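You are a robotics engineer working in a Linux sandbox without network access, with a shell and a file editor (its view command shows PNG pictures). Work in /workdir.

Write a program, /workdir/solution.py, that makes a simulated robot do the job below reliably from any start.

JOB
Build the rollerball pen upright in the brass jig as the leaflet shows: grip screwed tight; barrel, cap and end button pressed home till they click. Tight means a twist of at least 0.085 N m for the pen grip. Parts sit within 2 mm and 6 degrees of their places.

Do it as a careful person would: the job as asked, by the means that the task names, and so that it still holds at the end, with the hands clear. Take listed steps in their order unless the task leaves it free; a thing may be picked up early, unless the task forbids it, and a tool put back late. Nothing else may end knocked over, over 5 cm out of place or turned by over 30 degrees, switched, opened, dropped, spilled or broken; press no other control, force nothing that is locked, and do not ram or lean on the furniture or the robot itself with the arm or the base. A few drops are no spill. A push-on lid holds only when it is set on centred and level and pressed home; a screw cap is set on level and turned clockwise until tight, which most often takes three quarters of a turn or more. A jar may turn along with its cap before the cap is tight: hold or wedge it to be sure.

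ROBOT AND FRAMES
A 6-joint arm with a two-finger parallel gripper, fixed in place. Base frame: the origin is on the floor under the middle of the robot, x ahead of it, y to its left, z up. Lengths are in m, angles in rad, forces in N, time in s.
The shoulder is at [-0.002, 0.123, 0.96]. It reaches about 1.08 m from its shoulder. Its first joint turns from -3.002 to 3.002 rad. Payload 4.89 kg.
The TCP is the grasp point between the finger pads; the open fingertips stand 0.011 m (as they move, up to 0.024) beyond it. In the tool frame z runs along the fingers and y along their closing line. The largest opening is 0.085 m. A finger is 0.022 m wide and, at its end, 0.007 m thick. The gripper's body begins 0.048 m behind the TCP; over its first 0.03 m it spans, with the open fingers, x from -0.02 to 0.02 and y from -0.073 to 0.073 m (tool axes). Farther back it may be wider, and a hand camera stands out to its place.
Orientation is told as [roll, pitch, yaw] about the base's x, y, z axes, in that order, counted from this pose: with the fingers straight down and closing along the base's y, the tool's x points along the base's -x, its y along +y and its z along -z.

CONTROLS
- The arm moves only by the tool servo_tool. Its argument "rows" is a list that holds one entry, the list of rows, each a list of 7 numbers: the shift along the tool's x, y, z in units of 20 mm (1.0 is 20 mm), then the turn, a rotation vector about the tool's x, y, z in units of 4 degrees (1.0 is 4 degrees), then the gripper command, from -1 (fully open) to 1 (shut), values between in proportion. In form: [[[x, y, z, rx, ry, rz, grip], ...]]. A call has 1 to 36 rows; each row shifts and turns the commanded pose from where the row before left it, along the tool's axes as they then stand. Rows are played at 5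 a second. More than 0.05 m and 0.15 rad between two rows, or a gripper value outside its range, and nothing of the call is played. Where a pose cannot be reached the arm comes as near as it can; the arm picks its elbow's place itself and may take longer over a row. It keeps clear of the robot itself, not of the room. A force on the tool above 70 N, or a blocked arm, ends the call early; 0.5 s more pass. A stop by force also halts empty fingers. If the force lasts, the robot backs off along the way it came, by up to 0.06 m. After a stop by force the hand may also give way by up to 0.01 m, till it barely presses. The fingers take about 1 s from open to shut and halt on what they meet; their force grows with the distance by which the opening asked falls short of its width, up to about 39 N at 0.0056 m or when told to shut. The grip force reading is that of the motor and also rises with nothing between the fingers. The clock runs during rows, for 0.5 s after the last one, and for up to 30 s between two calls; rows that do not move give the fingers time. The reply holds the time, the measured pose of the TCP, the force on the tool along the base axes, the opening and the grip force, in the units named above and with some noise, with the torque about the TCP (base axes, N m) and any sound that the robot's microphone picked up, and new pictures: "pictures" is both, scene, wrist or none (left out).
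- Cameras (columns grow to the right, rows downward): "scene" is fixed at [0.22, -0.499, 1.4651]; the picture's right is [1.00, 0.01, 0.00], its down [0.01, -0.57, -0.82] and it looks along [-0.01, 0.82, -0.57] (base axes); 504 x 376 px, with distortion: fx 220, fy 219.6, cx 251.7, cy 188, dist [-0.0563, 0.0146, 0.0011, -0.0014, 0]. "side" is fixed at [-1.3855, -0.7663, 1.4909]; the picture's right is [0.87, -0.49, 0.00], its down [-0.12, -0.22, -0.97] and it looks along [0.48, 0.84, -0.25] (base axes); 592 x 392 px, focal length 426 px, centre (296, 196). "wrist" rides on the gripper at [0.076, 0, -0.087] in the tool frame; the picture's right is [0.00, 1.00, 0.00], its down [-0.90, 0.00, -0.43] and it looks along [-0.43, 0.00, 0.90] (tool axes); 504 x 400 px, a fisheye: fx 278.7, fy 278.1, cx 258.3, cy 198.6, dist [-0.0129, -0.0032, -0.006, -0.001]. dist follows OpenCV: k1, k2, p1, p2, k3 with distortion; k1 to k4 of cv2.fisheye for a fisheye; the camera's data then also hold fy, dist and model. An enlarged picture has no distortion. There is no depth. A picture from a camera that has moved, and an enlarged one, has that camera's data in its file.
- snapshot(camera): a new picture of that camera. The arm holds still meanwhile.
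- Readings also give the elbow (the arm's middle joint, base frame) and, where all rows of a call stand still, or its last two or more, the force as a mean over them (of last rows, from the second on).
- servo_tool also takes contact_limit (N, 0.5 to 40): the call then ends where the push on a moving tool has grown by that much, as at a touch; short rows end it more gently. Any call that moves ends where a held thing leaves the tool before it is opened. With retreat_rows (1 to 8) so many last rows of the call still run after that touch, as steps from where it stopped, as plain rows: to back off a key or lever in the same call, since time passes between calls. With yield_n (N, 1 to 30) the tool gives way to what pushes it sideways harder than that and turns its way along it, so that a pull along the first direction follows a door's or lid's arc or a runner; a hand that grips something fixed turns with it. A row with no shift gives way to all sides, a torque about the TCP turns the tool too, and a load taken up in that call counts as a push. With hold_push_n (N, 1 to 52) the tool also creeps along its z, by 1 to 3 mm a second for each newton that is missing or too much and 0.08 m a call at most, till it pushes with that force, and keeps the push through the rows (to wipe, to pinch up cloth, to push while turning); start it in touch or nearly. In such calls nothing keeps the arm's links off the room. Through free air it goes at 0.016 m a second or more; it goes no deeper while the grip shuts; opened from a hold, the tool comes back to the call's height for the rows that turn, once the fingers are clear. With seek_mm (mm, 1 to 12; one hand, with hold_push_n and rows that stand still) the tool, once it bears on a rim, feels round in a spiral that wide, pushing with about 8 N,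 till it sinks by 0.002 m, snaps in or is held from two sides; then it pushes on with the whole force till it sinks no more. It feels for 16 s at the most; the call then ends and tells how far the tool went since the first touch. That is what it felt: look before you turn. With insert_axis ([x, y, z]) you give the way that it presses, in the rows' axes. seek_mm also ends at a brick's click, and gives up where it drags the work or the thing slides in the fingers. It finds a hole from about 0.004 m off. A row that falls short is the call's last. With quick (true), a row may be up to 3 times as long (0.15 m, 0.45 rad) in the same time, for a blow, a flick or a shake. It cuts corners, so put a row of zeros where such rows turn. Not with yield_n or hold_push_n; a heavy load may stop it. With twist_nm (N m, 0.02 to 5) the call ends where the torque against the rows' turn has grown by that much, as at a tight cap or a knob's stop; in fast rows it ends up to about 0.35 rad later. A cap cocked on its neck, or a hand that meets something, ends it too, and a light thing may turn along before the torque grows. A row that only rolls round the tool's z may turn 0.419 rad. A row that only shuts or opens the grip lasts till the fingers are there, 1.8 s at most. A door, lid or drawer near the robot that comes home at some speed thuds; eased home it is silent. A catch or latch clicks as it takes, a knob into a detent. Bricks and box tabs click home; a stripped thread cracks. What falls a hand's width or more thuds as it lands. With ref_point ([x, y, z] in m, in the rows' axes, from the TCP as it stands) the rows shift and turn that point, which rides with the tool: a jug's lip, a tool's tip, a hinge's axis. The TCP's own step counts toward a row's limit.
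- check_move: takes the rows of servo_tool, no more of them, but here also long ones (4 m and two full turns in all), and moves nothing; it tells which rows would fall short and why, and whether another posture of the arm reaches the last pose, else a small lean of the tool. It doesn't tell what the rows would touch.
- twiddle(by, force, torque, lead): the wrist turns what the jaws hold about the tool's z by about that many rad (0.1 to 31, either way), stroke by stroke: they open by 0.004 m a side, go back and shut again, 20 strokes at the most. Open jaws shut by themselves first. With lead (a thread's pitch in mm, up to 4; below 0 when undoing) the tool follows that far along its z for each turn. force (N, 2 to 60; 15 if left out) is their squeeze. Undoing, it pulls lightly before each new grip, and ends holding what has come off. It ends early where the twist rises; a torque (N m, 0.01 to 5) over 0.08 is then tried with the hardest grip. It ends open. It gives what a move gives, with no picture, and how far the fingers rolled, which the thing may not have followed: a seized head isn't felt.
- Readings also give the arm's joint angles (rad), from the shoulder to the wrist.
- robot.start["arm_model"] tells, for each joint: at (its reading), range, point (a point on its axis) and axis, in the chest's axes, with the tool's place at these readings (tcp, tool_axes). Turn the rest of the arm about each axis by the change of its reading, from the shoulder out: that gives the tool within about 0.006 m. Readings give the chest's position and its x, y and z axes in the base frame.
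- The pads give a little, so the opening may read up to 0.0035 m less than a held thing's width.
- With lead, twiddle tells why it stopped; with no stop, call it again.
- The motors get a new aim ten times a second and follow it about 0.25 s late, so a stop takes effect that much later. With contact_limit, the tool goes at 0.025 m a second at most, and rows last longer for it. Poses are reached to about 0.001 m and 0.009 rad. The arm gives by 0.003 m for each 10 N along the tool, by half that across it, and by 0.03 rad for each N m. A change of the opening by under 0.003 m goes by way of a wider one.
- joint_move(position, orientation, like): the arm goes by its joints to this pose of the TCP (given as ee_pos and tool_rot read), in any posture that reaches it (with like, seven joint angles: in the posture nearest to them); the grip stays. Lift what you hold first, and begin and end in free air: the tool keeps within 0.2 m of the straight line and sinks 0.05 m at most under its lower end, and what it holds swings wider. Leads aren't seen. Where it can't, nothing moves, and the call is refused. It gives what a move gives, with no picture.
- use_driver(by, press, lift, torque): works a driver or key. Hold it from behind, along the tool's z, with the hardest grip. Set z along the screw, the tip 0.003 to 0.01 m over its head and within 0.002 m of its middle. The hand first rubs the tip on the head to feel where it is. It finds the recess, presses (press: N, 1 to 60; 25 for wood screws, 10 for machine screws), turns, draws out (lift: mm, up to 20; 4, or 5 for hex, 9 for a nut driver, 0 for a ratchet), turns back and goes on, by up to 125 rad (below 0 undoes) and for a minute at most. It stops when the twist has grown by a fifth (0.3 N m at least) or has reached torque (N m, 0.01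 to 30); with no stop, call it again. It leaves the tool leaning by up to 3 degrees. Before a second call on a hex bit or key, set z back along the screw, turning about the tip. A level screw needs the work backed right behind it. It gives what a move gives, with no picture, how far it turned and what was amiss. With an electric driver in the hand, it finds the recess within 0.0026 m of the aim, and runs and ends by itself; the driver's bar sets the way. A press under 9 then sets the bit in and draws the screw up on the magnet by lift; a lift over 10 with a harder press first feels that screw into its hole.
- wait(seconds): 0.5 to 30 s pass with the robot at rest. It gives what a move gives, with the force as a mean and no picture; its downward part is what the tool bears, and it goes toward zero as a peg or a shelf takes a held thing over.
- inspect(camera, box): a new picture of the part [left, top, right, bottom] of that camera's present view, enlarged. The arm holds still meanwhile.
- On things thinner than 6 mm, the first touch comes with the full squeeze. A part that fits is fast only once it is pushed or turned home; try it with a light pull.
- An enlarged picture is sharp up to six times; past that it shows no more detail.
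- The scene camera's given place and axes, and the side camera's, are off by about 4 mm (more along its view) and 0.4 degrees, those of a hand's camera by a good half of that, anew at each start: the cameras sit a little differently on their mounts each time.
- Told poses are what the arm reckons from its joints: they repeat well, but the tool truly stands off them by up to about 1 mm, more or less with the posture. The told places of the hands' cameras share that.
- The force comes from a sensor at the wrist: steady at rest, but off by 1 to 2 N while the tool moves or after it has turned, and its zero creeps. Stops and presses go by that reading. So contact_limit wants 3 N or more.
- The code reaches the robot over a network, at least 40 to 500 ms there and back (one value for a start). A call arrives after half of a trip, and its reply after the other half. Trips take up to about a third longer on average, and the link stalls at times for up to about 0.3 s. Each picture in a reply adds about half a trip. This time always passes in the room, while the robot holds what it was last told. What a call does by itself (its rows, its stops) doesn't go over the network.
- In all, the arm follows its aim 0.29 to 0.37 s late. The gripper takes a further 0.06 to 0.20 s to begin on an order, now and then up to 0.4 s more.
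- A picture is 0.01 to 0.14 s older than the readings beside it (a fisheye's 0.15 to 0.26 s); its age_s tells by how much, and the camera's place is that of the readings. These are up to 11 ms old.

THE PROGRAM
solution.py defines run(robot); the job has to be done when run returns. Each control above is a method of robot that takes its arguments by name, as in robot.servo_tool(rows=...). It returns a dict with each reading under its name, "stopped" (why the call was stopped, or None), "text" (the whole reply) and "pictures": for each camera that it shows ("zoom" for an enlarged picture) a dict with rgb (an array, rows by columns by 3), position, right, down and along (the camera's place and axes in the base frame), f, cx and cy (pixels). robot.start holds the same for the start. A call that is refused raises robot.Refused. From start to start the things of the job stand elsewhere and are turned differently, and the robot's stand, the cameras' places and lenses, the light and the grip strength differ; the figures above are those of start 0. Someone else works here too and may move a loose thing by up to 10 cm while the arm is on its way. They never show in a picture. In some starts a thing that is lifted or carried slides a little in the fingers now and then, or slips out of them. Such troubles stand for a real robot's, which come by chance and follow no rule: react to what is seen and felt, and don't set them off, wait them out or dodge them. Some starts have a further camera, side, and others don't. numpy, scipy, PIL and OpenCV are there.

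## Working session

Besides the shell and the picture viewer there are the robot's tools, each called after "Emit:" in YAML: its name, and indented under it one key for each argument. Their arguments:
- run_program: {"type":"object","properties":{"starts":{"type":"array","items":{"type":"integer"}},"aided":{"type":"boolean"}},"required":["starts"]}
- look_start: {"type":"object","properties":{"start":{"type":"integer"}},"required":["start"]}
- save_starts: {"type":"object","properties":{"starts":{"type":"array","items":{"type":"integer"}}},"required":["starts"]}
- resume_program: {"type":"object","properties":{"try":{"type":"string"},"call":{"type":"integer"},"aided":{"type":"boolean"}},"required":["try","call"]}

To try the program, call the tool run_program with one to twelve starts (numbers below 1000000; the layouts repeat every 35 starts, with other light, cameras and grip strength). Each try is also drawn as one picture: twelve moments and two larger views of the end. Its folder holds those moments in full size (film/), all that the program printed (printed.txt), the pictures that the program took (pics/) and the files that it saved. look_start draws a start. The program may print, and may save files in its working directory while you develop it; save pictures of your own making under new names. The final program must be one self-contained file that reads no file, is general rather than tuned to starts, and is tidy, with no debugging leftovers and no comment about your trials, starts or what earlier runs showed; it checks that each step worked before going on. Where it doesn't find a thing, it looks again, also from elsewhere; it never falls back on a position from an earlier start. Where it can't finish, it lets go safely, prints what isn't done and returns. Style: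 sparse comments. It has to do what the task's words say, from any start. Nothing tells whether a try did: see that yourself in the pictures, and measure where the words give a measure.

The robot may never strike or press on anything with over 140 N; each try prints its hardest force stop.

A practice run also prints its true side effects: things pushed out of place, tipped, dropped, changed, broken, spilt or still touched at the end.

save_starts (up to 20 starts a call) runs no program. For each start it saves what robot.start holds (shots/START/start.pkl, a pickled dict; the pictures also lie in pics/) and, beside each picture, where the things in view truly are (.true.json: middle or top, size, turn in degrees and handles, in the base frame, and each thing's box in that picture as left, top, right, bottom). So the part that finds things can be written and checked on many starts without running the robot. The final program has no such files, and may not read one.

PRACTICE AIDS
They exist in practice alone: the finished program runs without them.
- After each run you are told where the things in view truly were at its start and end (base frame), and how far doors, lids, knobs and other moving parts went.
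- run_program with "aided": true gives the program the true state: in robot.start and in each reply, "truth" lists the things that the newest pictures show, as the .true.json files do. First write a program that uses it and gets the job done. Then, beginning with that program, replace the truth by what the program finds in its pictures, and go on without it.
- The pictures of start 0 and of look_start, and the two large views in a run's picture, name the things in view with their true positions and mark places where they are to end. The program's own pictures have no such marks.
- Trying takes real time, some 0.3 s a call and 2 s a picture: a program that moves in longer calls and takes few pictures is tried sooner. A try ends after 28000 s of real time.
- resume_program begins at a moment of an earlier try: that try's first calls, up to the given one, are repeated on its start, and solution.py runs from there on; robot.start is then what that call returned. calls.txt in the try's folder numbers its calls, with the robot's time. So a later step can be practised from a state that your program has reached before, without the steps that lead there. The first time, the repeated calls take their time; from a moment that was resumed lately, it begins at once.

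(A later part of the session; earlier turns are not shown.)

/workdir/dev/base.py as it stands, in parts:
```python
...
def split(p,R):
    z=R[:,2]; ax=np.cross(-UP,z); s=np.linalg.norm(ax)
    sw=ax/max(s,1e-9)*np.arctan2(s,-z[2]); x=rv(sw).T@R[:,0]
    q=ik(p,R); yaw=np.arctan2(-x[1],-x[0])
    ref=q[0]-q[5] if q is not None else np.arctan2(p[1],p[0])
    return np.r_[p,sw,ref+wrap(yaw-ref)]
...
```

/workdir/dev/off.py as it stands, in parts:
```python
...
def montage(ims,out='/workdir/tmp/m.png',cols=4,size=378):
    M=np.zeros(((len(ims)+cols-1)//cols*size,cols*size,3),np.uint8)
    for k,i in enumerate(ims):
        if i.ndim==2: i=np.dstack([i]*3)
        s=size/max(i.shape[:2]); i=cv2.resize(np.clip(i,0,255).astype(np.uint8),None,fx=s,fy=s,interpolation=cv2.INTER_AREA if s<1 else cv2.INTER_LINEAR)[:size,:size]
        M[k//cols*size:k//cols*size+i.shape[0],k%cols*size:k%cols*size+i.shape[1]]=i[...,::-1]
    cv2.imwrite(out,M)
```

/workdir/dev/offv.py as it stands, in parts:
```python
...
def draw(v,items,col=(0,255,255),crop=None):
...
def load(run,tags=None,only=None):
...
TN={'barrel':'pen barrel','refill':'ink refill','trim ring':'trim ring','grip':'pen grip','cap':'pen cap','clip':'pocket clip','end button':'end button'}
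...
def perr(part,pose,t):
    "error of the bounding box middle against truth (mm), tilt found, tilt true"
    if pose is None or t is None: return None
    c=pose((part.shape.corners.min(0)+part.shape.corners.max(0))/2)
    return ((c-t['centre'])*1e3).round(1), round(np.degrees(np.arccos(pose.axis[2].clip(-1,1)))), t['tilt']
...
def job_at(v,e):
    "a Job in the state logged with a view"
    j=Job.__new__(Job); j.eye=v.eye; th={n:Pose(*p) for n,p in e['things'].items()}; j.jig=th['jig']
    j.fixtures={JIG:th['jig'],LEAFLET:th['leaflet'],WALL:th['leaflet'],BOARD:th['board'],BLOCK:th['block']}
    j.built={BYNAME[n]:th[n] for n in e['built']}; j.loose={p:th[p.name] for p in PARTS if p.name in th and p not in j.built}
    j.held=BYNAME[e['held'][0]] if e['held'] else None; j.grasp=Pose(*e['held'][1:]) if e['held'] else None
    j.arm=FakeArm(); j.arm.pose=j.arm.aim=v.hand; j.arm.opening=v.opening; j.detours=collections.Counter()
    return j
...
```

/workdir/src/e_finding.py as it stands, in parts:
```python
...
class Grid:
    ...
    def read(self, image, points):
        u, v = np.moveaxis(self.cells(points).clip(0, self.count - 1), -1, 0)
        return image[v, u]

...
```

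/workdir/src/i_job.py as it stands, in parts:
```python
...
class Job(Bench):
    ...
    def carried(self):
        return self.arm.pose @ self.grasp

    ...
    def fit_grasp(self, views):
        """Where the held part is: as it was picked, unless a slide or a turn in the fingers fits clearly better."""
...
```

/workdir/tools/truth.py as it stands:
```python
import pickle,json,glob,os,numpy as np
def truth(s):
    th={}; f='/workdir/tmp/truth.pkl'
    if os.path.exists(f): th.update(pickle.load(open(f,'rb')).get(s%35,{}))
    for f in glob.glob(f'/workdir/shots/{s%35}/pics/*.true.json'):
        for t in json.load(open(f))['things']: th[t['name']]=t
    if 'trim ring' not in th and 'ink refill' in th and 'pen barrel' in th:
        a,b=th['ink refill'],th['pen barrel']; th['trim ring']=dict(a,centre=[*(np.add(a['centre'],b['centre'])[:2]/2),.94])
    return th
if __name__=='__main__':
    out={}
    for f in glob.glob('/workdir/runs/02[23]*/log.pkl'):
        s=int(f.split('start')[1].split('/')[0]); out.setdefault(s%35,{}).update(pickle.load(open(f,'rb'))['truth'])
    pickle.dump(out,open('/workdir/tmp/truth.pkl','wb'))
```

Emit:
run_program:
  starts: [164,152,166,167,144,146,148,149]
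  aided: true

```text
start 164: the program ran to its end; ended at 1124 s after 490 calls; force stops 0; side effects: none; picture: runs/030_start164/film.png
truly, at the start (base frame, m): ink refill middle [0.73, 0.401, 0.967], turned -138.0 degrees; trim ring middle [0.775, 0.441, 0.94], turned -138.0 degrees; pocket clip middle [0.585, 0.253, 0.925], turned 15.0 degrees; pen barrel middle [0.819, 0.482, 0.955], turned -138.0 degrees; pen grip middle [0.628, 0.193, 0.933], turned -77.0 degrees; pen cap middle [0.522, 0.288, 0.909], turned -156.0 degrees; end button middle [0.579, 0.279, 0.925], turned -103.0 degrees; peg board middle [0.596, 0.225, 0.934], turned -154.0 degrees
truly, at the end (base frame, m): ink refill middle [0.767, 0.287, 0.977], turned -142.0 degrees; pocket clip middle [0.766, 0.287, 1.035], turned -136.0 degrees; pen barrel middle [0.767, 0.287, 0.961], turned -135.0 degrees; pen grip middle [0.767, 0.288, 1.019], turned -87.0 degrees; pen cap middle [0.767, 0.288, 1.033], turned 101.0 degrees; end button middle [0.767, 0.288, 1.061], turned -178.0 degrees; leaflet middle [0.924, 0.207, 1.033], turned -133.0 degrees; pen parts block middle [0.775, 0.441, 0.922], turned -138.0 degrees; peg board middle [0.597, 0.225, 0.934], turned -154.0 degrees; top drawer middle [0.76, 0.3, 0.779], slid to 0.0 (shut 0.0, open 0.475)
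truly, parts that move: top drawer slides from 0 (shut) to 475 (open) mm: 0 at the start, 0 to 0 on the way, 0 at the end; second drawer slides from 0 (shut) to 475 (open) mm: 0 at the start, 0 to 0 on the way, 0 at the end; third drawer slides from 0 (shut) to 475 (open) mm: 0 at the start, 0 to 0 on the way, 0 at the end
end button: the end button cannot be reached

start 152: the program ran to its end; ended at 767 s after 332 calls; force stops 0; side effects: none; picture: runs/030_start152/film.png
truly, at the start (base frame, m): ink refill middle [0.658, 0.422, 0.967], turned -157.0 degrees; trim ring middle [0.713, 0.446, 0.94], turned -157.0 degrees; pocket clip middle [0.553, 0.184, 0.925], turned -60.0 degrees; pen barrel middle [0.768, 0.47, 0.955], turned -157.0 degrees; pen grip middle [0.588, 0.453, 0.915], turned 166.0 degrees; pen cap middle [0.516, 0.227, 0.946], turned 12.0 degrees; end button middle [0.456, 0.122, 0.907], turned -145.0 degrees; peg board middle [0.546, 0.194, 0.934], turned -123.0 degrees; leaflet middle [0.823, 0.165, 1.033], turned -137.0 degrees
truly, at the end (base frame, m): ink refill middle [0.661, 0.322, 0.977], turned 176.0 degrees; pocket clip middle [0.66, 0.322, 1.035], turned -137.0 degrees; pen barrel middle [0.661, 0.322, 0.961], turned -78.0 degrees; pen cap middle [0.661, 0.322, 1.033], turned 30.0 degrees; end button middle [0.661, 0.323, 1.061], turned -89.0 degrees; leaflet middle [0.823, 0.165, 1.033], turned -137.0 degrees; peg board middle [0.546, 0.194, 0.934], turned -123.0 degrees; pen parts block middle [0.713, 0.446, 0.922], turned -157.0 degrees; top drawer middle [0.654, 0.336, 0.779], slid to 0.0 (shut 0.0, open 0.475)
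truly, parts that move: top drawer slides from 0 (shut) to 475 (open) mm: 0 at the start, 0 to 0 on the way, 0 at the end; second drawer slides from 0 (shut) to 475 (open) mm: 0 at the start, 0 to 0 on the way, 0 at the end; third drawer slides from 0 (shut) to 475 (open) mm: 0 at the start, 0 to 0 on the way, 0 at the end

start 166: the program ran to its end; ended at 923 s after 383 calls; force stops 0; side effects: none; picture: runs/030_start166/film.png
truly, at the start (base frame, m): ink refill middle [0.659, 0.425, 0.967], turned -170.0 degrees; trim ring middle [0.718, 0.435, 0.94], turned -170.0 degrees; pocket clip middle [0.517, 0.177, 0.925], turned 72.0 degrees; pen barrel middle [0.777, 0.446, 0.955], turned -170.0 degrees; pen grip middle [0.678, 0.217, 0.915], turned -107.0 degrees; pen cap middle [0.485, 0.028, 0.909], turned 22.0 degrees; end button middle [0.392, 0.207, 0.907], turned 52.0 degrees; peg board middle [0.497, 0.16, 0.934], turned -137.0 degrees
truly, at the end (base frame, m): ink refill middle [0.625, 0.287, 0.977], turned 168.0 degrees; pocket clip middle [0.625, 0.287, 1.035], turned -137.0 degrees; pen barrel middle [0.626, 0.287, 0.961], turned 162.0 degrees; pen cap middle [0.626, 0.287, 1.033], turned 32.0 degrees; end button middle [0.626, 0.287, 1.061], turned 45.0 degrees; pen parts block middle [0.718, 0.436, 0.922], turned -170.0 degrees; peg board middle [0.497, 0.16, 0.934], turned -137.0 degrees; leaflet middle [0.848, 0.165, 1.033], turned -135.0 degrees; top drawer middle [0.619, 0.301, 0.779], slid to 0.0 (shut 0.0, open 0.475)
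truly, parts that move: top drawer slides from 0 (shut) to 475 (open) mm: 0 at the start, 0 to 0 on the way, 0 at the end; second drawer slides from 0 (shut) to 475 (open) mm: 0 at the start, 0 to 0 on the way, 0 at the end; third drawer slides from 0 (shut) to 475 (open) mm: 0 at the start, 0 to 0 on the way, 0 at the end
clip: a move ended early (out of reach)

start 167: the program ran to its end; ended at 773 s after 343 calls; force stops 0; side effects: none; picture: runs/030_start167/film.png
truly, at the start (base frame, m): ink refill middle [0.621, 0.464, 0.967], turned -133.0 degrees; trim ring middle [0.662, 0.508, 0.94], turned -133.0 degrees; pocket clip middle [0.446, 0.174, 0.926], turned -113.0 degrees; pen barrel middle [0.703, 0.551, 0.955], turned -133.0 degrees; pen grip middle [0.466, 0.144, 0.915], turned 65.0 degrees; pen cap middle [0.728, 0.392, 0.909], turned 118.0 degrees; end button middle [0.421, 0.276, 0.925], turned -83.0 degrees; peg board middle [0.463, 0.245, 0.934], turned -131.0 degrees
truly, at the end (base frame, m): ink refill middle [0.661, 0.322, 0.977], turned -147.0 degrees; pocket clip middle [0.661, 0.321, 1.035], turned -135.0 degrees; pen barrel middle [0.661, 0.322, 0.961], turned -139.0 degrees; pen cap middle [0.661, 0.322, 1.033], turned 45.0 degrees; end button middle [0.662, 0.322, 1.061], turned -76.0 degrees; leaflet middle [0.767, 0.203, 1.033], turned -136.0 degrees; peg board middle [0.463, 0.245, 0.934], turned -131.0 degrees; pen parts block middle [0.662, 0.508, 0.922], turned -133.0 degrees; top drawer middle [0.654, 0.336, 0.779], slid to 0.0 (shut 0.0, open 0.475)
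truly, parts that move: top drawer slides from 0 (shut) to 475 (open) mm: 0 at the start, 0 to 0 on the way, 0 at the end; second drawer slides from 0 (shut) to 475 (open) mm: 0 at the start, 0 to 0 on the way, 0 at the end; third drawer slides from 0 (shut) to 475 (open) mm: 0 at the start, 0 to 0 on the way, 0 at the end
clip: the clip cannot be reached

start 144: the program ran to its end; ended at 1582 s after 697 calls; force stops 0; side effects: none; picture: runs/030_start144/film.png
truly, at the start (base frame, m): ink refill middle [0.745, 0.381, 0.967], turned -130.0 degrees; pen barrel middle [0.823, 0.473, 0.955], turned -130.0 degrees; pen grip middle [0.549, 0.318, 0.915], turned -12.0 degrees; pen cap middle [0.693, 0.253, 0.928], turned 41.0 degrees; end button middle [0.566, 0.363, 0.907], turned 169.0 degrees
truly, at the end (base frame, m): ink refill middle [0.654, 0.295, 0.915], turned -122.0 degrees; pocket clip middle [0.626, 0.287, 1.035], turned -133.0 degrees; pen barrel middle [0.626, 0.287, 0.961], turned -135.0 degrees; pen cap middle [0.627, 0.287, 1.033], turned 36.0 degrees; end button middle [0.628, 0.288, 1.061], turned 148.0 degrees; leaflet middle [0.776, 0.115, 1.033], turned -136.0 degrees; pen parts block middle [0.784, 0.428, 0.922], turned -130.0 degrees; peg board middle [0.491, 0.153, 0.934], turned -138.0 degrees; top drawer middle [0.619, 0.3, 0.779], slid to 0.0 (shut 0.0, open 0.475)
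truly, parts that move: top drawer slides from 0 (shut) to 475 (open) mm: 0 at the start, 0 to 0 on the way, 0 at the end; second drawer slides from 0 (shut) to 475 (open) mm: 0 at the start, 0 to 0 on the way, 0 at the end; third drawer slides from 0 (shut) to 475 (open) mm: 0 at the start, 0 to 0 on the way, 0 at the end
refill: a move ended early (stopped in row 9: the held thing left the tool; the commanded pose is now the measured one)
refill: the fingers missed the refill
refill: the fingers missed the refill
clip: a move ended early (stopped in row 15: the held thing left the tool; the commanded pose is now the measured one)

start 146: the program ran to its end; ended at 128 s after 74 calls; force stops 0; side effects: none; picture: runs/030_start146/film.png
truly, at the start (base frame, m): ink refill middle [0.84, 0.303, 0.967], turned -140.0 degrees; pocket clip middle [0.616, 0.057, 0.925], turned 0.0 degrees; pen barrel middle [0.932, 0.38, 0.955], turned -140.0 degrees; pen grip middle [0.604, 0.09, 0.933], turned -21.0 degrees; pen cap middle [0.671, 0.264, 0.928], turned 142.0 degrees; end button middle [0.46, 0.193, 0.907], turned 169.0 degrees; peg board middle [0.616, 0.063, 0.934], turned -139.0 degrees; leaflet middle [0.862, 0.051, 1.033], turned -135.0 degrees
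truly, at the end (base frame, m): ink refill middle [0.84, 0.303, 0.967], turned -140.0 degrees; pocket clip middle [0.616, 0.057, 0.925], turned 0.0 degrees; pen barrel middle [0.932, 0.38, 0.955], turned -140.0 degrees; pen grip middle [0.604, 0.09, 0.933], turned -21.0 degrees; pen cap middle [0.671, 0.264, 0.928], turned 142.0 degrees; end button middle [0.46, 0.193, 0.907], turned 169.0 degrees
Stopped: the jig was not found. Not done: barrel, refill, trim ring, grip, cap, clip, end button

start 148: the program ran to its end; ended at 721 s after 326 calls; force stops 0; side effects: none; picture: runs/030_start148/film.png
truly, at the start (base frame, m): ink refill middle [0.736, 0.289, 0.967], turned -145.0 degrees; pocket clip middle [0.576, 0.086, 0.926], turned 108.0 degrees; pen barrel middle [0.834, 0.359, 0.955], turned -145.0 degrees; pen grip middle [0.615, 0.16, 0.933], turned -51.0 degrees; pen cap middle [0.855, 0.181, 0.928], turned 125.0 degrees; end button middle [0.702, 0.343, 0.907], turned 171.0 degrees; peg board middle [0.566, 0.163, 0.934], turned -106.0 degrees; pen parts block middle [0.785, 0.324, 0.922], turned -145.0 degrees
truly, at the end (base frame, m): ink refill middle [0.732, 0.181, 0.977], turned -160.0 degrees; pocket clip middle [0.731, 0.179, 1.035], turned -133.0 degrees; pen barrel middle [0.732, 0.181, 0.961], turned -138.0 degrees; pen cap middle [0.732, 0.18, 1.033], turned 136.0 degrees; end button middle [0.732, 0.18, 1.061], turned -168.0 degrees; leaflet middle [0.896, 0.016, 1.033], turned -135.0 degrees; peg board middle [0.566, 0.163, 0.934], turned -106.0 degrees; pen parts block middle [0.785, 0.324, 0.922], turned -145.0 degrees; top drawer middle [0.725, 0.195, 0.779], slid to 0.0 (shut 0.0, open 0.475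)
truly, parts that move: top drawer slides from 0 (shut) to 475 (open) mm: 0 at the start, 0 to 0 on the way, 0 at the end; second drawer slides from 0 (shut) to 475 (open) mm: 0 at the start, 0 to 0 on the way, 0 at the end

start 149: the program ran to its end; ended at 682 s after 286 calls; force stops 0; side effects: none; picture: runs/030_start149/film.png
truly, at the start (base frame, m): ink refill middle [0.722, 0.259, 0.967], turned -141.0 degrees; trim ring middle [0.768, 0.297, 0.94], turned -141.0 degrees; pocket clip middle [0.455, 0.15, 0.925], turned -11.0 degrees; pen barrel middle [0.814, 0.335, 0.955], turned -141.0 degrees; pen grip middle [0.665, 0.394, 0.915], turned 120.0 degrees; pen cap middle [0.657, 0.178, 0.928], turned 133.0 degrees; end button middle [0.513, 0.292, 0.907], turned 110.0 degrees; peg board middle [0.441, 0.157, 0.934], turned -139.0 degrees; leaflet middle [0.852, 0.107, 1.033], turned -138.0 degrees; pen parts block middle [0.768, 0.297, 0.922], turned -141.0 degrees
truly, at the end (base frame, m): ink refill middle [0.626, 0.215, 0.977], turned -158.0 degrees; pocket clip middle [0.625, 0.215, 1.035], turned -135.0 degrees; pen barrel middle [0.626, 0.216, 0.961], turned -139.0 degrees; pen cap middle [0.626, 0.216, 1.033], turned 139.0 degrees; end button middle [0.626, 0.216, 1.061], turned 101.0 degrees; leaflet middle [0.852, 0.107, 1.033], turned -138.0 degrees; peg board middle [0.441, 0.157, 0.934], turned -139.0 degrees; pen parts block middle [0.768, 0.297, 0.922], turned -141.0 degrees; top drawer middle [0.619, 0.23, 0.779], slid to 0.0 (shut 0.0, open 0.475)
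truly, parts that move: top drawer slides from 0 (shut) to 475 (open) mm: 0 at the start, 0 to 0 on the way, 0 at the end; second drawer slides from 0 (shut) to 475 (open) mm: 0 at the start, 0 to 0 on the way, 0 at the end
```

```bash
cd /workdir && cp -r src tmp/src_030 && python3 tools/rep.py 030 14
```

```text
## 030_start144 (L4) ok [697 1582s v152] end cpu 98 blocks {'barrel': 4, 'ring': 1, 'grip': 5, 'clip': 36, 'button': 1} turns 1
    130 311s v45 refill: * servo_tool stopped in row 9: the held thing left the tool; the commanded pose is now the measured one [0.2, 0.6, 0.2]
    130 311s v45 refill: MOVE RAISED a move ended early (stopped in row 9: the held thing left th goal [ 660.2 297.8 1137.5] lean 0 roll -1 easy True miss [-0.4 0.1 -0.5] 0 q [14.9 22.5 0. 63
    155 366s v54 refill: pick RAISED Trouble('the fingers missed the refill')
    174 410s v59 refill: fit fit_grasp q 0.11 moved [-0.5 0.9 -0. ] turn [ 0.9 -0.1 -0. ] err [-1. -0.5 0. ] tilt 1/1
    174 410s v59 refill: fit fit_grasp q 0.3 moved [ -1.1 -10.2 2.6] turn [-17.3 0.7 0.1] err [ -1.6 -11.6 2.7] tilt 17/1
    192 454s v64 refill: fit see_on_pen q 0.0 moved [-0.2 0.1 0.2] turn [0. 0. 0.] err [13. 46.7 61.7] tilt 0/90
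    197 470s v66 refill: fit see_on_pen q 0.0 moved [-0.3 0.3 2.4] turn [ 0.1 -0.1 -0. ] err [12.9 46.9 63.9] tilt 0/90
    216 514s v75 refill: fit approach q 0.15 moved [ 0.1 -0.2 0.1] turn [-0. -0.1 -0.3] err [-0.9 7.3 -0.9] tilt 90/90
    218 519s v75 refill: pick RAISED Trouble('the fingers missed the refill')
    230 545s v78 refill: fit approach q 0.04 moved [-0.2 0.4 0. ] turn [-0. -0. -0.2] err [-2.5 -3.3 0.1] tilt 91/90
    247 582s v83 refill: fit fit_grasp q 0.07 moved [-0.1 -0.1 0. ] turn [-0.7 0.1 0. ] err [0.6 2.4 0.8] tilt 1/3
    247 582s v83 refill: fit fit_grasp q 0.54 moved [-0.7 -6.7 1. ] turn [-12.8 3.2 0. ] err [-0.1 -4.3 1.9] tilt 13/3
    264 622s v88 refill: fit see_on_pen q 0.15 moved [ 3.1 0.5 -2.4] turn [-2.2 -0.1 -0. ] err [-11.7 1.1 1.1] tilt 2/11
    278 650s v91 ring: !! MOVED ink refill [0.64, 0.287, 0.973] [0.65, 0.298, 0.926] 11 80 last seen 277
    ... 18 more
## 030_start146 (L6) FAIL [74 128s v40] end cpu 33 blocks {} turns 0
    71 122s v40 survey: find_jig RAISED Trouble('the jig was not found')
    71 122s v40 survey: survey RAISED Trouble('the jig was not found')
## 030_start148 (L8) ok [326 721s v85] end cpu 57 blocks {'grip': 1, 'clip': 1} turns 1
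    242 562s v69 clip: put_down
    260 605s v73 clip: fit fit_grasp q 0.17 moved [-0.6 -1.2 -0.2] turn [ 1.2 -0.6 -30.3] err [ 0.2 -0.3 1.5] tilt 2/3
    260 605s v73 clip: fit fit_grasp q 0.21 moved [-1. -0.4 -4. ] turn [ 4.4 -5.4 -13.3] err [ 1.2 1. -2.3] tilt 7/3
    262 608s v74 clip: fit fit_grasp q 0.23 moved [-0.8 0.5 -3.6] turn [-0.9 -0.4 -1.5] err [-0.3 0.3 -2.1] tilt 1/5
## 030_start149 (L9) ok [286 682s v79] end cpu 49 blocks {'barrel': 1, 'grip': 1} turns 0
    244 600s v71 clip: fit fit_grasp q 0.32 moved [-0.2 -0.2 -2.7] turn [ 1.4 -1. 2.1] err [-3. 2.5 -3.3] tilt 2/11
## 030_start152 (L12) ok [332 767s v88] end cpu 55 blocks {'grip': 1} turns 2
    234 568s v70 clip: fit fit_grasp q 0.75 moved [-2.8 0.7 -8.6] turn [ 1.8 -3.2 -11.8] err [-3.5 1.9 -6.6] tilt 4/9
    297 693s v81 button: put_down
## 030_start164 (L24) ok [490 1123s v104] end cpu 73 blocks {'grip': 2, 'clip': 17} turns 2
    252 646s v70 clip: !! MOVED end button [0.579, 0.279, 0.925] [0.575, 0.29, 0.908] 0 90 last seen 251
    255 656s v71 clip: fit fit_grasp q 0.3 moved [-1.2 -1. -2.9] turn [ 1.6 1.1 -4.7] err [-3.4 1.4 -0.2] tilt 2/8
    323 772s v73 clip: feel_in False
    355 831s v77 clip: fit see_on_pen q 0.54 moved [2.7 1.1 0.8] turn [ -0.1 0.6 -21. ] err [-1. -0.7 0.3] tilt 1/1
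    389 900s v84 clip: fit approach q 0.74 moved [-0.8 2.6 0. ] turn [-0.4 -0.1 -0.4] err [-1.1 -0. 1.1] tilt 0/1
    419 959s v90 button: fit approach q 0.0 moved [ 0.5 -2.6 -0. ] turn [-0. -0. 0.] err [ 3.6 -13.6 16.5] tilt 0/90
    424 971s v92 button: plan RAISED Trouble('the end button cannot be reached')
    442 1015s v95 button: put_down
    471 1083s v100 button: * servo_tool heard: pop None [-0.5, -0.5, 0.1]
    481 1108s v102 button: press_on 35 -2.2
## 030_start166 (L26) ok [383 922s v94] end cpu 63 blocks {'grip': 1, 'cap': 1, 'clip': 6} turns 2
    244 638s v69 clip: put_down
    262 676s v73 clip: fit fit_grasp q 0.58 moved [-2. 1.8 -2.6] turn [ 2.6 -2. -43.7] err [-1.7 3.1 -0.6] tilt 3/4
    266 688s v75 clip: MOVE RAISED a move ended early (out of reach) goal [ 632.1 306.8 1113.3] lean -57 roll -25 easy True miss [ 10. 38.2 -32.5] 1 q [ 31.4 65.1 0. 2.5 21.5 126.2 -2
    271 699s v75 clip: put_down
    328 818s v84 clip: * servo_tool stopped in row 2: the held thing left the tool; the commanded pose is now the measured one [0.4, -0.5, -0.1]
## 030_start167 (L27) ok [343 772s v88] end cpu 65 blocks {'grip': 2} turns 2
    213 520s v62 cap: put_down
    247 586s v69 clip: plan RAISED Trouble('the clip cannot be reached')
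```

```bash
cd /workdir && sed -n '/== refill/,/== grip/p' runs/030_start144/say.txt | cut -c1-190 | sed 's/  */ /g'
```

```text
[121 289s v44] == refill
[121 289s v44] plan direct 0.97 lean 0 -> 0 open 14.2
[124 297s v45] fit approach q 1.05 moved [-0.2 -0.3 -0. ] turn [0.2 0. 0. ] err [-0.2 1.4 -0.5] tilt 0/0
[128 306s v45] picked w 5.9 miss [0.5 0. 0.4]
[130 311s v45] * servo_tool stopped in row 9: the held thing left the tool; the commanded pose is now the measured one [0.2, 0.6, 0.2]
[130 311s v45] MOVE RAISED a move ended early (stopped in row 9: the held thing left th goal [ 660.2 297.8 1137.5] lean 0 roll -1 easy True miss [-0.4 0.1 -0.5] 0 q [14.9 22.5 0. 63.8 8
[132 315s v45] empty_hand
[136 323s v47] examine refill [659.8 297.9 899. ] -> []
[144 341s v51] examine refill [745. 382.3 905. ] -> []
[148 349s v53] examine refill [676.8 362.9 902. ] -> ['refill']
[148 349s v53] search_everywhere
[148 349s v53] find_again refill err [-0.2 -2.3 6.4] tilt 82/90
[148 349s v53] plan direct 0.63 lean 36 -> -46 open 13.9
[151 357s v54] fit approach q 0.43 moved [-0.5 0.3 0.3] turn [ 0.1 -0.5 -0.7] err [-0.7 -2. 7.7] tilt 83/90
[155 366s v54] pick RAISED Trouble('the fingers missed the refill')
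[158 371s v54] empty_hand
[163 384s v56] examine refill [681.8 363.4 902.8] -> ['refill']
[163 384s v56] search_everywhere
[163 384s v56] find_again refill err [-1.3 0.9 -1.3] tilt 90/90
[163 384s v56] plan direct -0.7 lean 36 -> -54 open 13.0
[166 394s v57] fit approach q 0.79 moved [1.1 0.1 0. ] turn [ 0. -0.1 -0.1] err [-0.2 1. -0.9] tilt 90/90
[170 403s v57] picked w 5.6 miss [-0.1 -0.2 0.3]
[174 410s v59] fit fit_grasp q 0.11 moved [-0.5 0.9 -0. ] turn [ 0.9 -0.1 -0. ] err [-1. -0.5 0. ] tilt 1/1
[174 410s v59] fit fit_grasp q 0.3 moved [ -1.1 -10.2 2.6] turn [-17.3 0.7 0.1] err [ -1.6 -11.6 2.7] tilt 17/1
[174 410s v59] fit fit_grasp q 0.28 moved [ 0. -0. 1.4] turn [ 0.5 0.1 -0. ] err [ -1.6 -11.7 4. ] tilt 17/1
[177 419s v61] fit fit_grasp q 0.44 moved [-0.4 0.6 0. ] turn [-0. 0.2 0. ] err [-10.9 7.9 0.6] tilt 0/17
[177 419s v61] fit fit_grasp q 0.42 moved [-0.6 0.5 0.6] turn [-0.2 0.2 -0. ] err [-11.1 7.8 1.2] tilt 0/17
[177 419s v61] fit fit_grasp q 0.42 moved [-0. 0. 0.7] turn [-0.1 -0.1 -0. ] err [-11.2 7.8 1.8] tilt 0/17
[178 419s v62] pen off [-0.9 0.1]
[183 430s v62] descend 5.8 3.5 free foot [ -0.9 0. 114.6] F [-0.2, -0.2, 0.5]
[184 434s v62] descend 9.6 3.5 free foot [ -0.4 0.2 105.4] F [0.7, -0.2, 0.0]
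[184 434s v62] feel_in True
[185 440s v62] descend 92.3 4.5 met foot [-1. -1.1 21.9] F [1.1, 0.1, 0.3]
[192 454s v64] fit see_on_pen q 0.0 moved [-0.2 0.1 0.2] turn [0. 0. 0.] err [13. 46.7 61.7] tilt 0/90
[197 470s v66] fit see_on_pen q 0.0 moved [-0.3 0.3 2.4] turn [ 0.1 -0.1 -0. ] err [12.9 46.9 63.9] tilt 0/90
[197 470s v66] on pen None yaw -74.9
[201 478s v68] examine refill [625.2 287.6 899. ] -> []
[209 497s v72] examine refill [745. 382.3 905. ] -> []
[213 506s v74] examine refill [661.7 232.6 902. ] -> ['refill']
[213 506s v74] search_everywhere
[213 506s v74] find_again refill err [-1. 7.5 -0.8] tilt 90/90
[213 506s v74] plan direct -0.66 lean 36 -> -54 open 13.0
[216 514s v75] fit approach q 0.15 moved [ 0.1 -0.2 0.1] turn [-0. -0.1 -0.3] err [-0.9 7.3 -0.9] tilt 90/90
[218 519s v75] pick RAISED Trouble('the fingers missed the refill')
[221 524s v75] empty_hand
[226 536s v77] examine refill [670.1 230.8 914.4] -> ['refill']
[226 536s v77] search_everywhere
[226 536s v77] find_again refill err [-2.3 -3.7 -2.3] tilt 91/90
[226 536s v77] plan direct 0.28 lean 36 -> -55 open 13.0
[230 545s v78] fit approach q 0.04 moved [-0.2 0.4 0. ] turn [-0. -0. -0.2] err [-2.5 -3.3 0.1] tilt 91/90
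[235 557s v80] examine refill [670.2 229.6 916.5] -> ['refill']
[235 557s v80] search_everywhere
[235 557s v80] find_again refill err [-2. 2.8 -0.9] tilt 90/90
[235 557s v80] plan direct 0.36 lean 45 -> -45 open 12.9
[238 565s v81] fit approach q 0.35 moved [ 0.8 -1.2 0.1] turn [-0. -0.3 1.3] err [-1.3 1.6 -0.4] tilt 90/90
[243 575s v81] picked w 5.6 miss [ 0.1 -0.3 0.1]
[247 582s v83] fit fit_grasp q 0.07 moved [-0.1 -0.1 0. ] turn [-0.7 0.1 0. ] err [0.6 2.4 0.8] tilt 1/3
[247 582s v83] fit fit_grasp q 0.54 moved [-0.7 -6.7 1. ] turn [-12.8 3.2 0. ] err [-0.1 -4.3 1.9] tilt 13/3
[247 582s v83] fit fit_grasp q 0.57 moved [ 0.4 0.7 -0.3] turn [ 0.8 0.1 -0. ] err [ 0.4 -3.5 1.6] tilt 12/3
[250 589s v85] fit fit_grasp q 0.38 moved [-0.2 0.5 -0. ] turn [-0.1 0.3 0. ] err [-3.9 0.8 0.5] tilt 0/9
[250 589s v85] fit fit_grasp q 0.52 moved [-2.2 0.7 -0.2] turn [ 0.1 -0.1 0. ] err [-5.9 1. 0.4] tilt 0/9
[250 589s v85] fit fit_grasp q 0.65 moved [ 1. -0.1 0.1] turn [-0.3 -0.6 -0. ] err [-4.9 0.9 0.5] tilt 1/9
[251 589s v86] pen off [-1.6 0.8]
[255 599s v86] descend 5.8 3.5 free foot [ -1.7 0.9 114.1] F [0.0, 0.1, -1.3]
[256 603s v86] descend 9.1 3.5 free foot [ -1.2 0.8 104.9] F [-0.8, -0.9, 1.3]
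[256 603s v86] feel_in True
[257 609s v86] descend 91.7 4.5 met foot [ 0.4 1.2 29.7] F [0.3, 1.4, -0.3]
[264 622s v88] fit see_on_pen q 0.15 moved [ 3.1 0.5 -2.4] turn [-2.2 -0.1 -0. ] err [-11.7 1.1 1.1] tilt 2/11
[264 622s v88] on pen -2.3 yaw -0.0
[264 622s v88] == trim ring
[264 622s v88] plan direct 0.68 lean 0 -> -1 open 24.5
[267 629s v89] fit approach q 0.89 moved [-0.1 0.2 -0. ] turn [ 0.1 -0.1 0. ] err [-0.5 1.6 -0.8] tilt 1/0
[270 636s v89] picked w 17.1 miss [ 0.5 0.2 -0.2]
[273 640s v90] fit fit_grasp q 0.81 moved [0.4 1.2 0.3] turn [ 0.1 -0.7 -0. ] err [ 0.4 1.1 -1.2] tilt 1/1
[273 640s v90] fit fit_grasp q 0.81 moved [ 0.7 1.3 -0.1] turn [ 0.6 -1.7 -0. ] err [ 0.6 1.1 -1.6] tilt 2/1
[273 640s v90] fit fit_grasp q 0.83 moved [ 0.1 0. -0.2] turn [ 0.3 -0.3 -0. ] err [ 0.8 1.1 -1.8] tilt 2/1
[274 640s v91] pen off [-1.6 -0.1]
[278 650s v91] !! MOVED ink refill [0.64, 0.287, 0.973] [0.65, 0.298, 0.926] 11 80 last seen 277
[278 650s v91] descend 34.3 3.5 met foot [ -0.6 -0.7 132.9] F [-0.4, 0.1, -0.1]
[279 651s v91] !! MOVED ink refill [0.65, 0.298, 0.926] [0.654, 0.295, 0.915] 80 90 last seen 278
[281 658s v91] descend 28.6 3.5 free foot [ -1. 0.2 104. ] F [0.0, -0.7, 0.0]
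[281 658s v91] feel_in True
[282 661s v91] descend 6.8 4.5 met foot [ -1. -0.2 100. ] F [0.7, 0.1, 1.1]
[289 674s v93] fit see_on_pen q 0.73 moved [-1.8 -0.3 0.8] turn [0.1 0.3 0. ] err [-0.6 1.3 -0.1] tilt 0/1
[289 674s v93] on pen 0.8 yaw 0.0
[289 674s v93] == grip
```

```bash
cd /workdir && cat tmp/w1.py; export OMP_NUM_THREADS=1 OPENBLAS_NUM_THREADS=1; python3 tmp/w1.py 030_start144 58,59,60,75,78,82,83,88 o
```

```text
import sys
exec(open('/workdir/dev/off.py').read()); exec(open('/workdir/dev/offv.py').read())
run=sys.argv[1]; idx=[int(a)-1 for a in sys.argv[2].split(',')]
V,D=load(run,only=idx); ims=[]
for v in V:
    e=D['log'][v.index]; nxt=D['log'][min(v.index+1,len(D['log'])-1)]
    v.eye.error=e['error']
    im=overlay(v) if len(sys.argv)>3 else v.rgb.clip(0,255).astype(np.uint8).copy()
    cv2.putText(im,f"{v.index+1} {v.tag} {e['part']}",(4,16),cv2.FONT_HERSHEY_SIMPLEX,.55,(0,255,0),2); ims.append(im)
    print(v.index+1,v.tag,'roll',np.degrees(posture(v.hand.p,v.hand.R)[2]).round())
montage(ims,cols=min(4,len(ims)),size=378 if len(ims)>2 else 504)
58 measure_grasp roll -41.0
59 measure_grasp roll -41.0
60 measure_grasp roll 29.0
75 approach roll 34.0
78 approach roll 13.0
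82 measure_grasp roll -40.0
83 measure_grasp roll -40.0
88 see_on_pen roll -73.0
```

View /workdir/tmp/m.png

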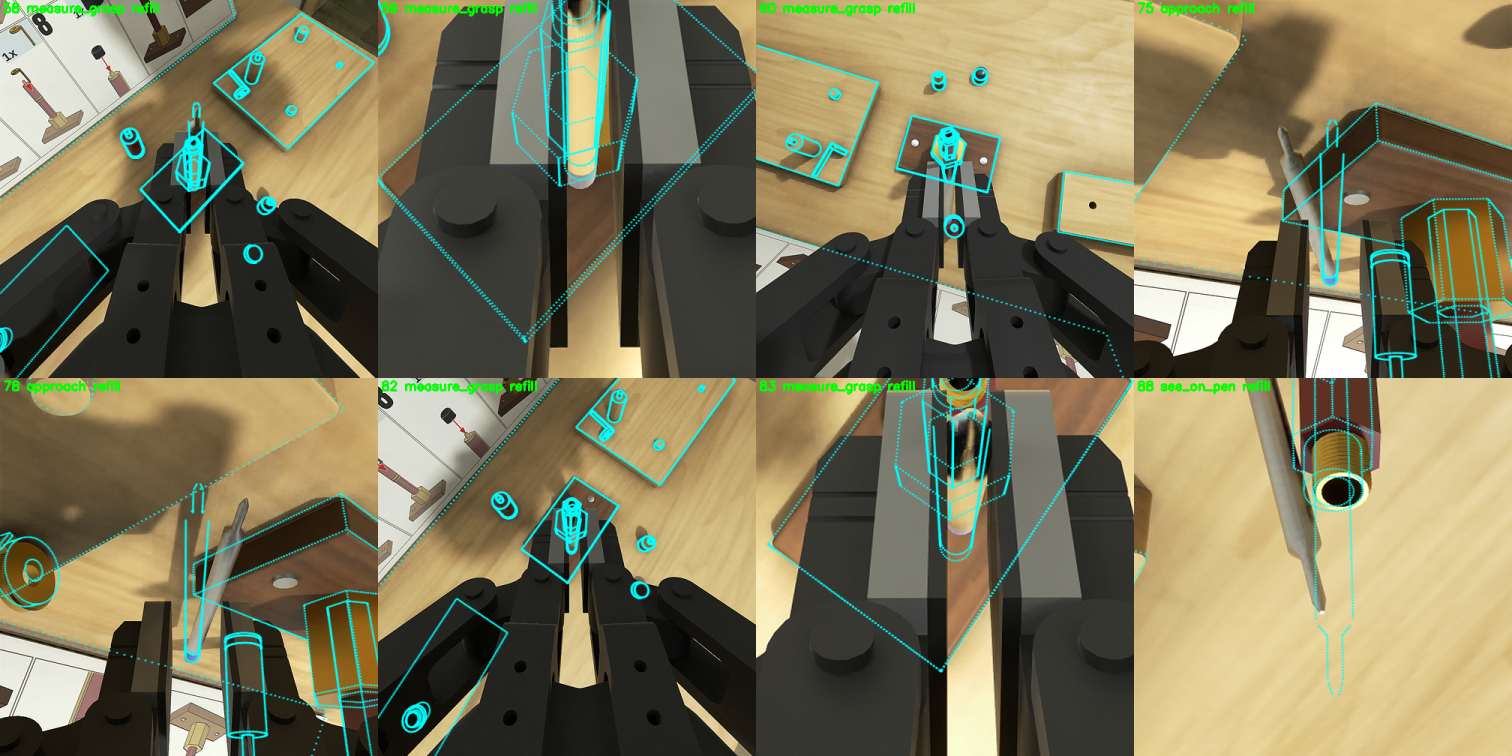

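```bash
cd /workdir && cat > tmp/h7.py <<'E'
import sys
exec(open('/workdir/dev/off.py').read()); exec(open('/workdir/dev/offv.py').read())
ims=[]
for spec in sys.argv[1:]:
    run,idx=spec.split(':'); idx=[int(a)-1 for a in idx.split(',')]
    V,D=load(run,only=idx); e=D['log'][V[0].index]; j=job_at(V[0],e); part=j.held
    pose,q=j.fit_grasp(V); print(spec,q,perr(part,pose,V[0].truth.get(TN[part.name])),perr(part,j.carried(),V[0].truth.get(TN[part.name])))
    for v in V:
        im=draw(v,[(part.shape,pose)],col=(255,0,255)); keep=v.rgb; v.rgb=im
        im=draw(v,[(part.shape,j.carried())]); v.rgb=keep
        ims+= [v.rgb,im]
montage(ims,cols=4,size=400)
E
export OMP_NUM_THREADS=1 OPENBLAS_NUM_THREADS=1; python3 tmp/h7.py 030_start144:58,59 030_start144:82,83; python3 - <<'E'
import json,glob,numpy as np
for f in sorted(glob.glob('/workdir/shots/*/pics/*scene.json'))[:40:3]:
    d=json.load(open(f)); print(f.split('/')[3],{k:(np.round(v,2).tolist() if k in('position','along') else v) for k,v in d.items() if k in('position','along','f','width')})
E
```

```text
030_start144:58,59 0.2823598657649873 (array([ -1.6, -11.7,   4. ]), 17, 1) (array([-0.6, -1.4,  0. ]), 0, 1)
030_start144:82,83 0.5663139334582168 (array([ 0.4, -3.5,  1.6]), 12, 3) (array([0.7, 2.5, 0.8]), 0, 3)
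0 {'position': [0.22, -0.5, 1.47], 'along': [-0.01, 0.82, -0.57], 'f': 220.0}
11 {'position': [0.05, -0.5, 1.47], 'along': [0.75, 0.44, -0.48], 'f': 275.7}
14 {'position': [0.05, 0.5, 1.46], 'along': [0.73, -0.09, -0.68], 'f': 234.5}
17 {'position': [0.22, 0.65, 1.47], 'along': [0.54, -0.71, -0.46], 'f': 265.0}
2 {'position': [0.05, -0.5, 1.47], 'along': [0.8, 0.41, -0.44], 'f': 274.4}
22 {'position': [0.22, -0.5, 1.47], 'along': [0.22, 0.85, -0.49], 'f': 209.3}
25 {'position': [0.05, -0.5, 1.47], 'along': [0.87, 0.37, -0.34], 'f': 211.3}
28 {'position': [0.22, 0.65, 1.47], 'along': [0.07, -0.98, -0.19], 'f': 276.0}
30 {'position': [0.05, 0.65, 1.63], 'along': [0.32, -0.84, -0.43], 'f': 210.7}
33 {'position': [0.22, 0.65, 1.47], 'along': [0.41, -0.82, -0.4], 'f': 227.6}
5 {'position': [0.4, 0.5, 1.46], 'along': [0.19, -0.75, -0.63], 'f': 238.7}
8 {'position': [0.22, -0.5, 1.47], 'along': [0.57, 0.62, -0.54], 'f': 253.0}
```

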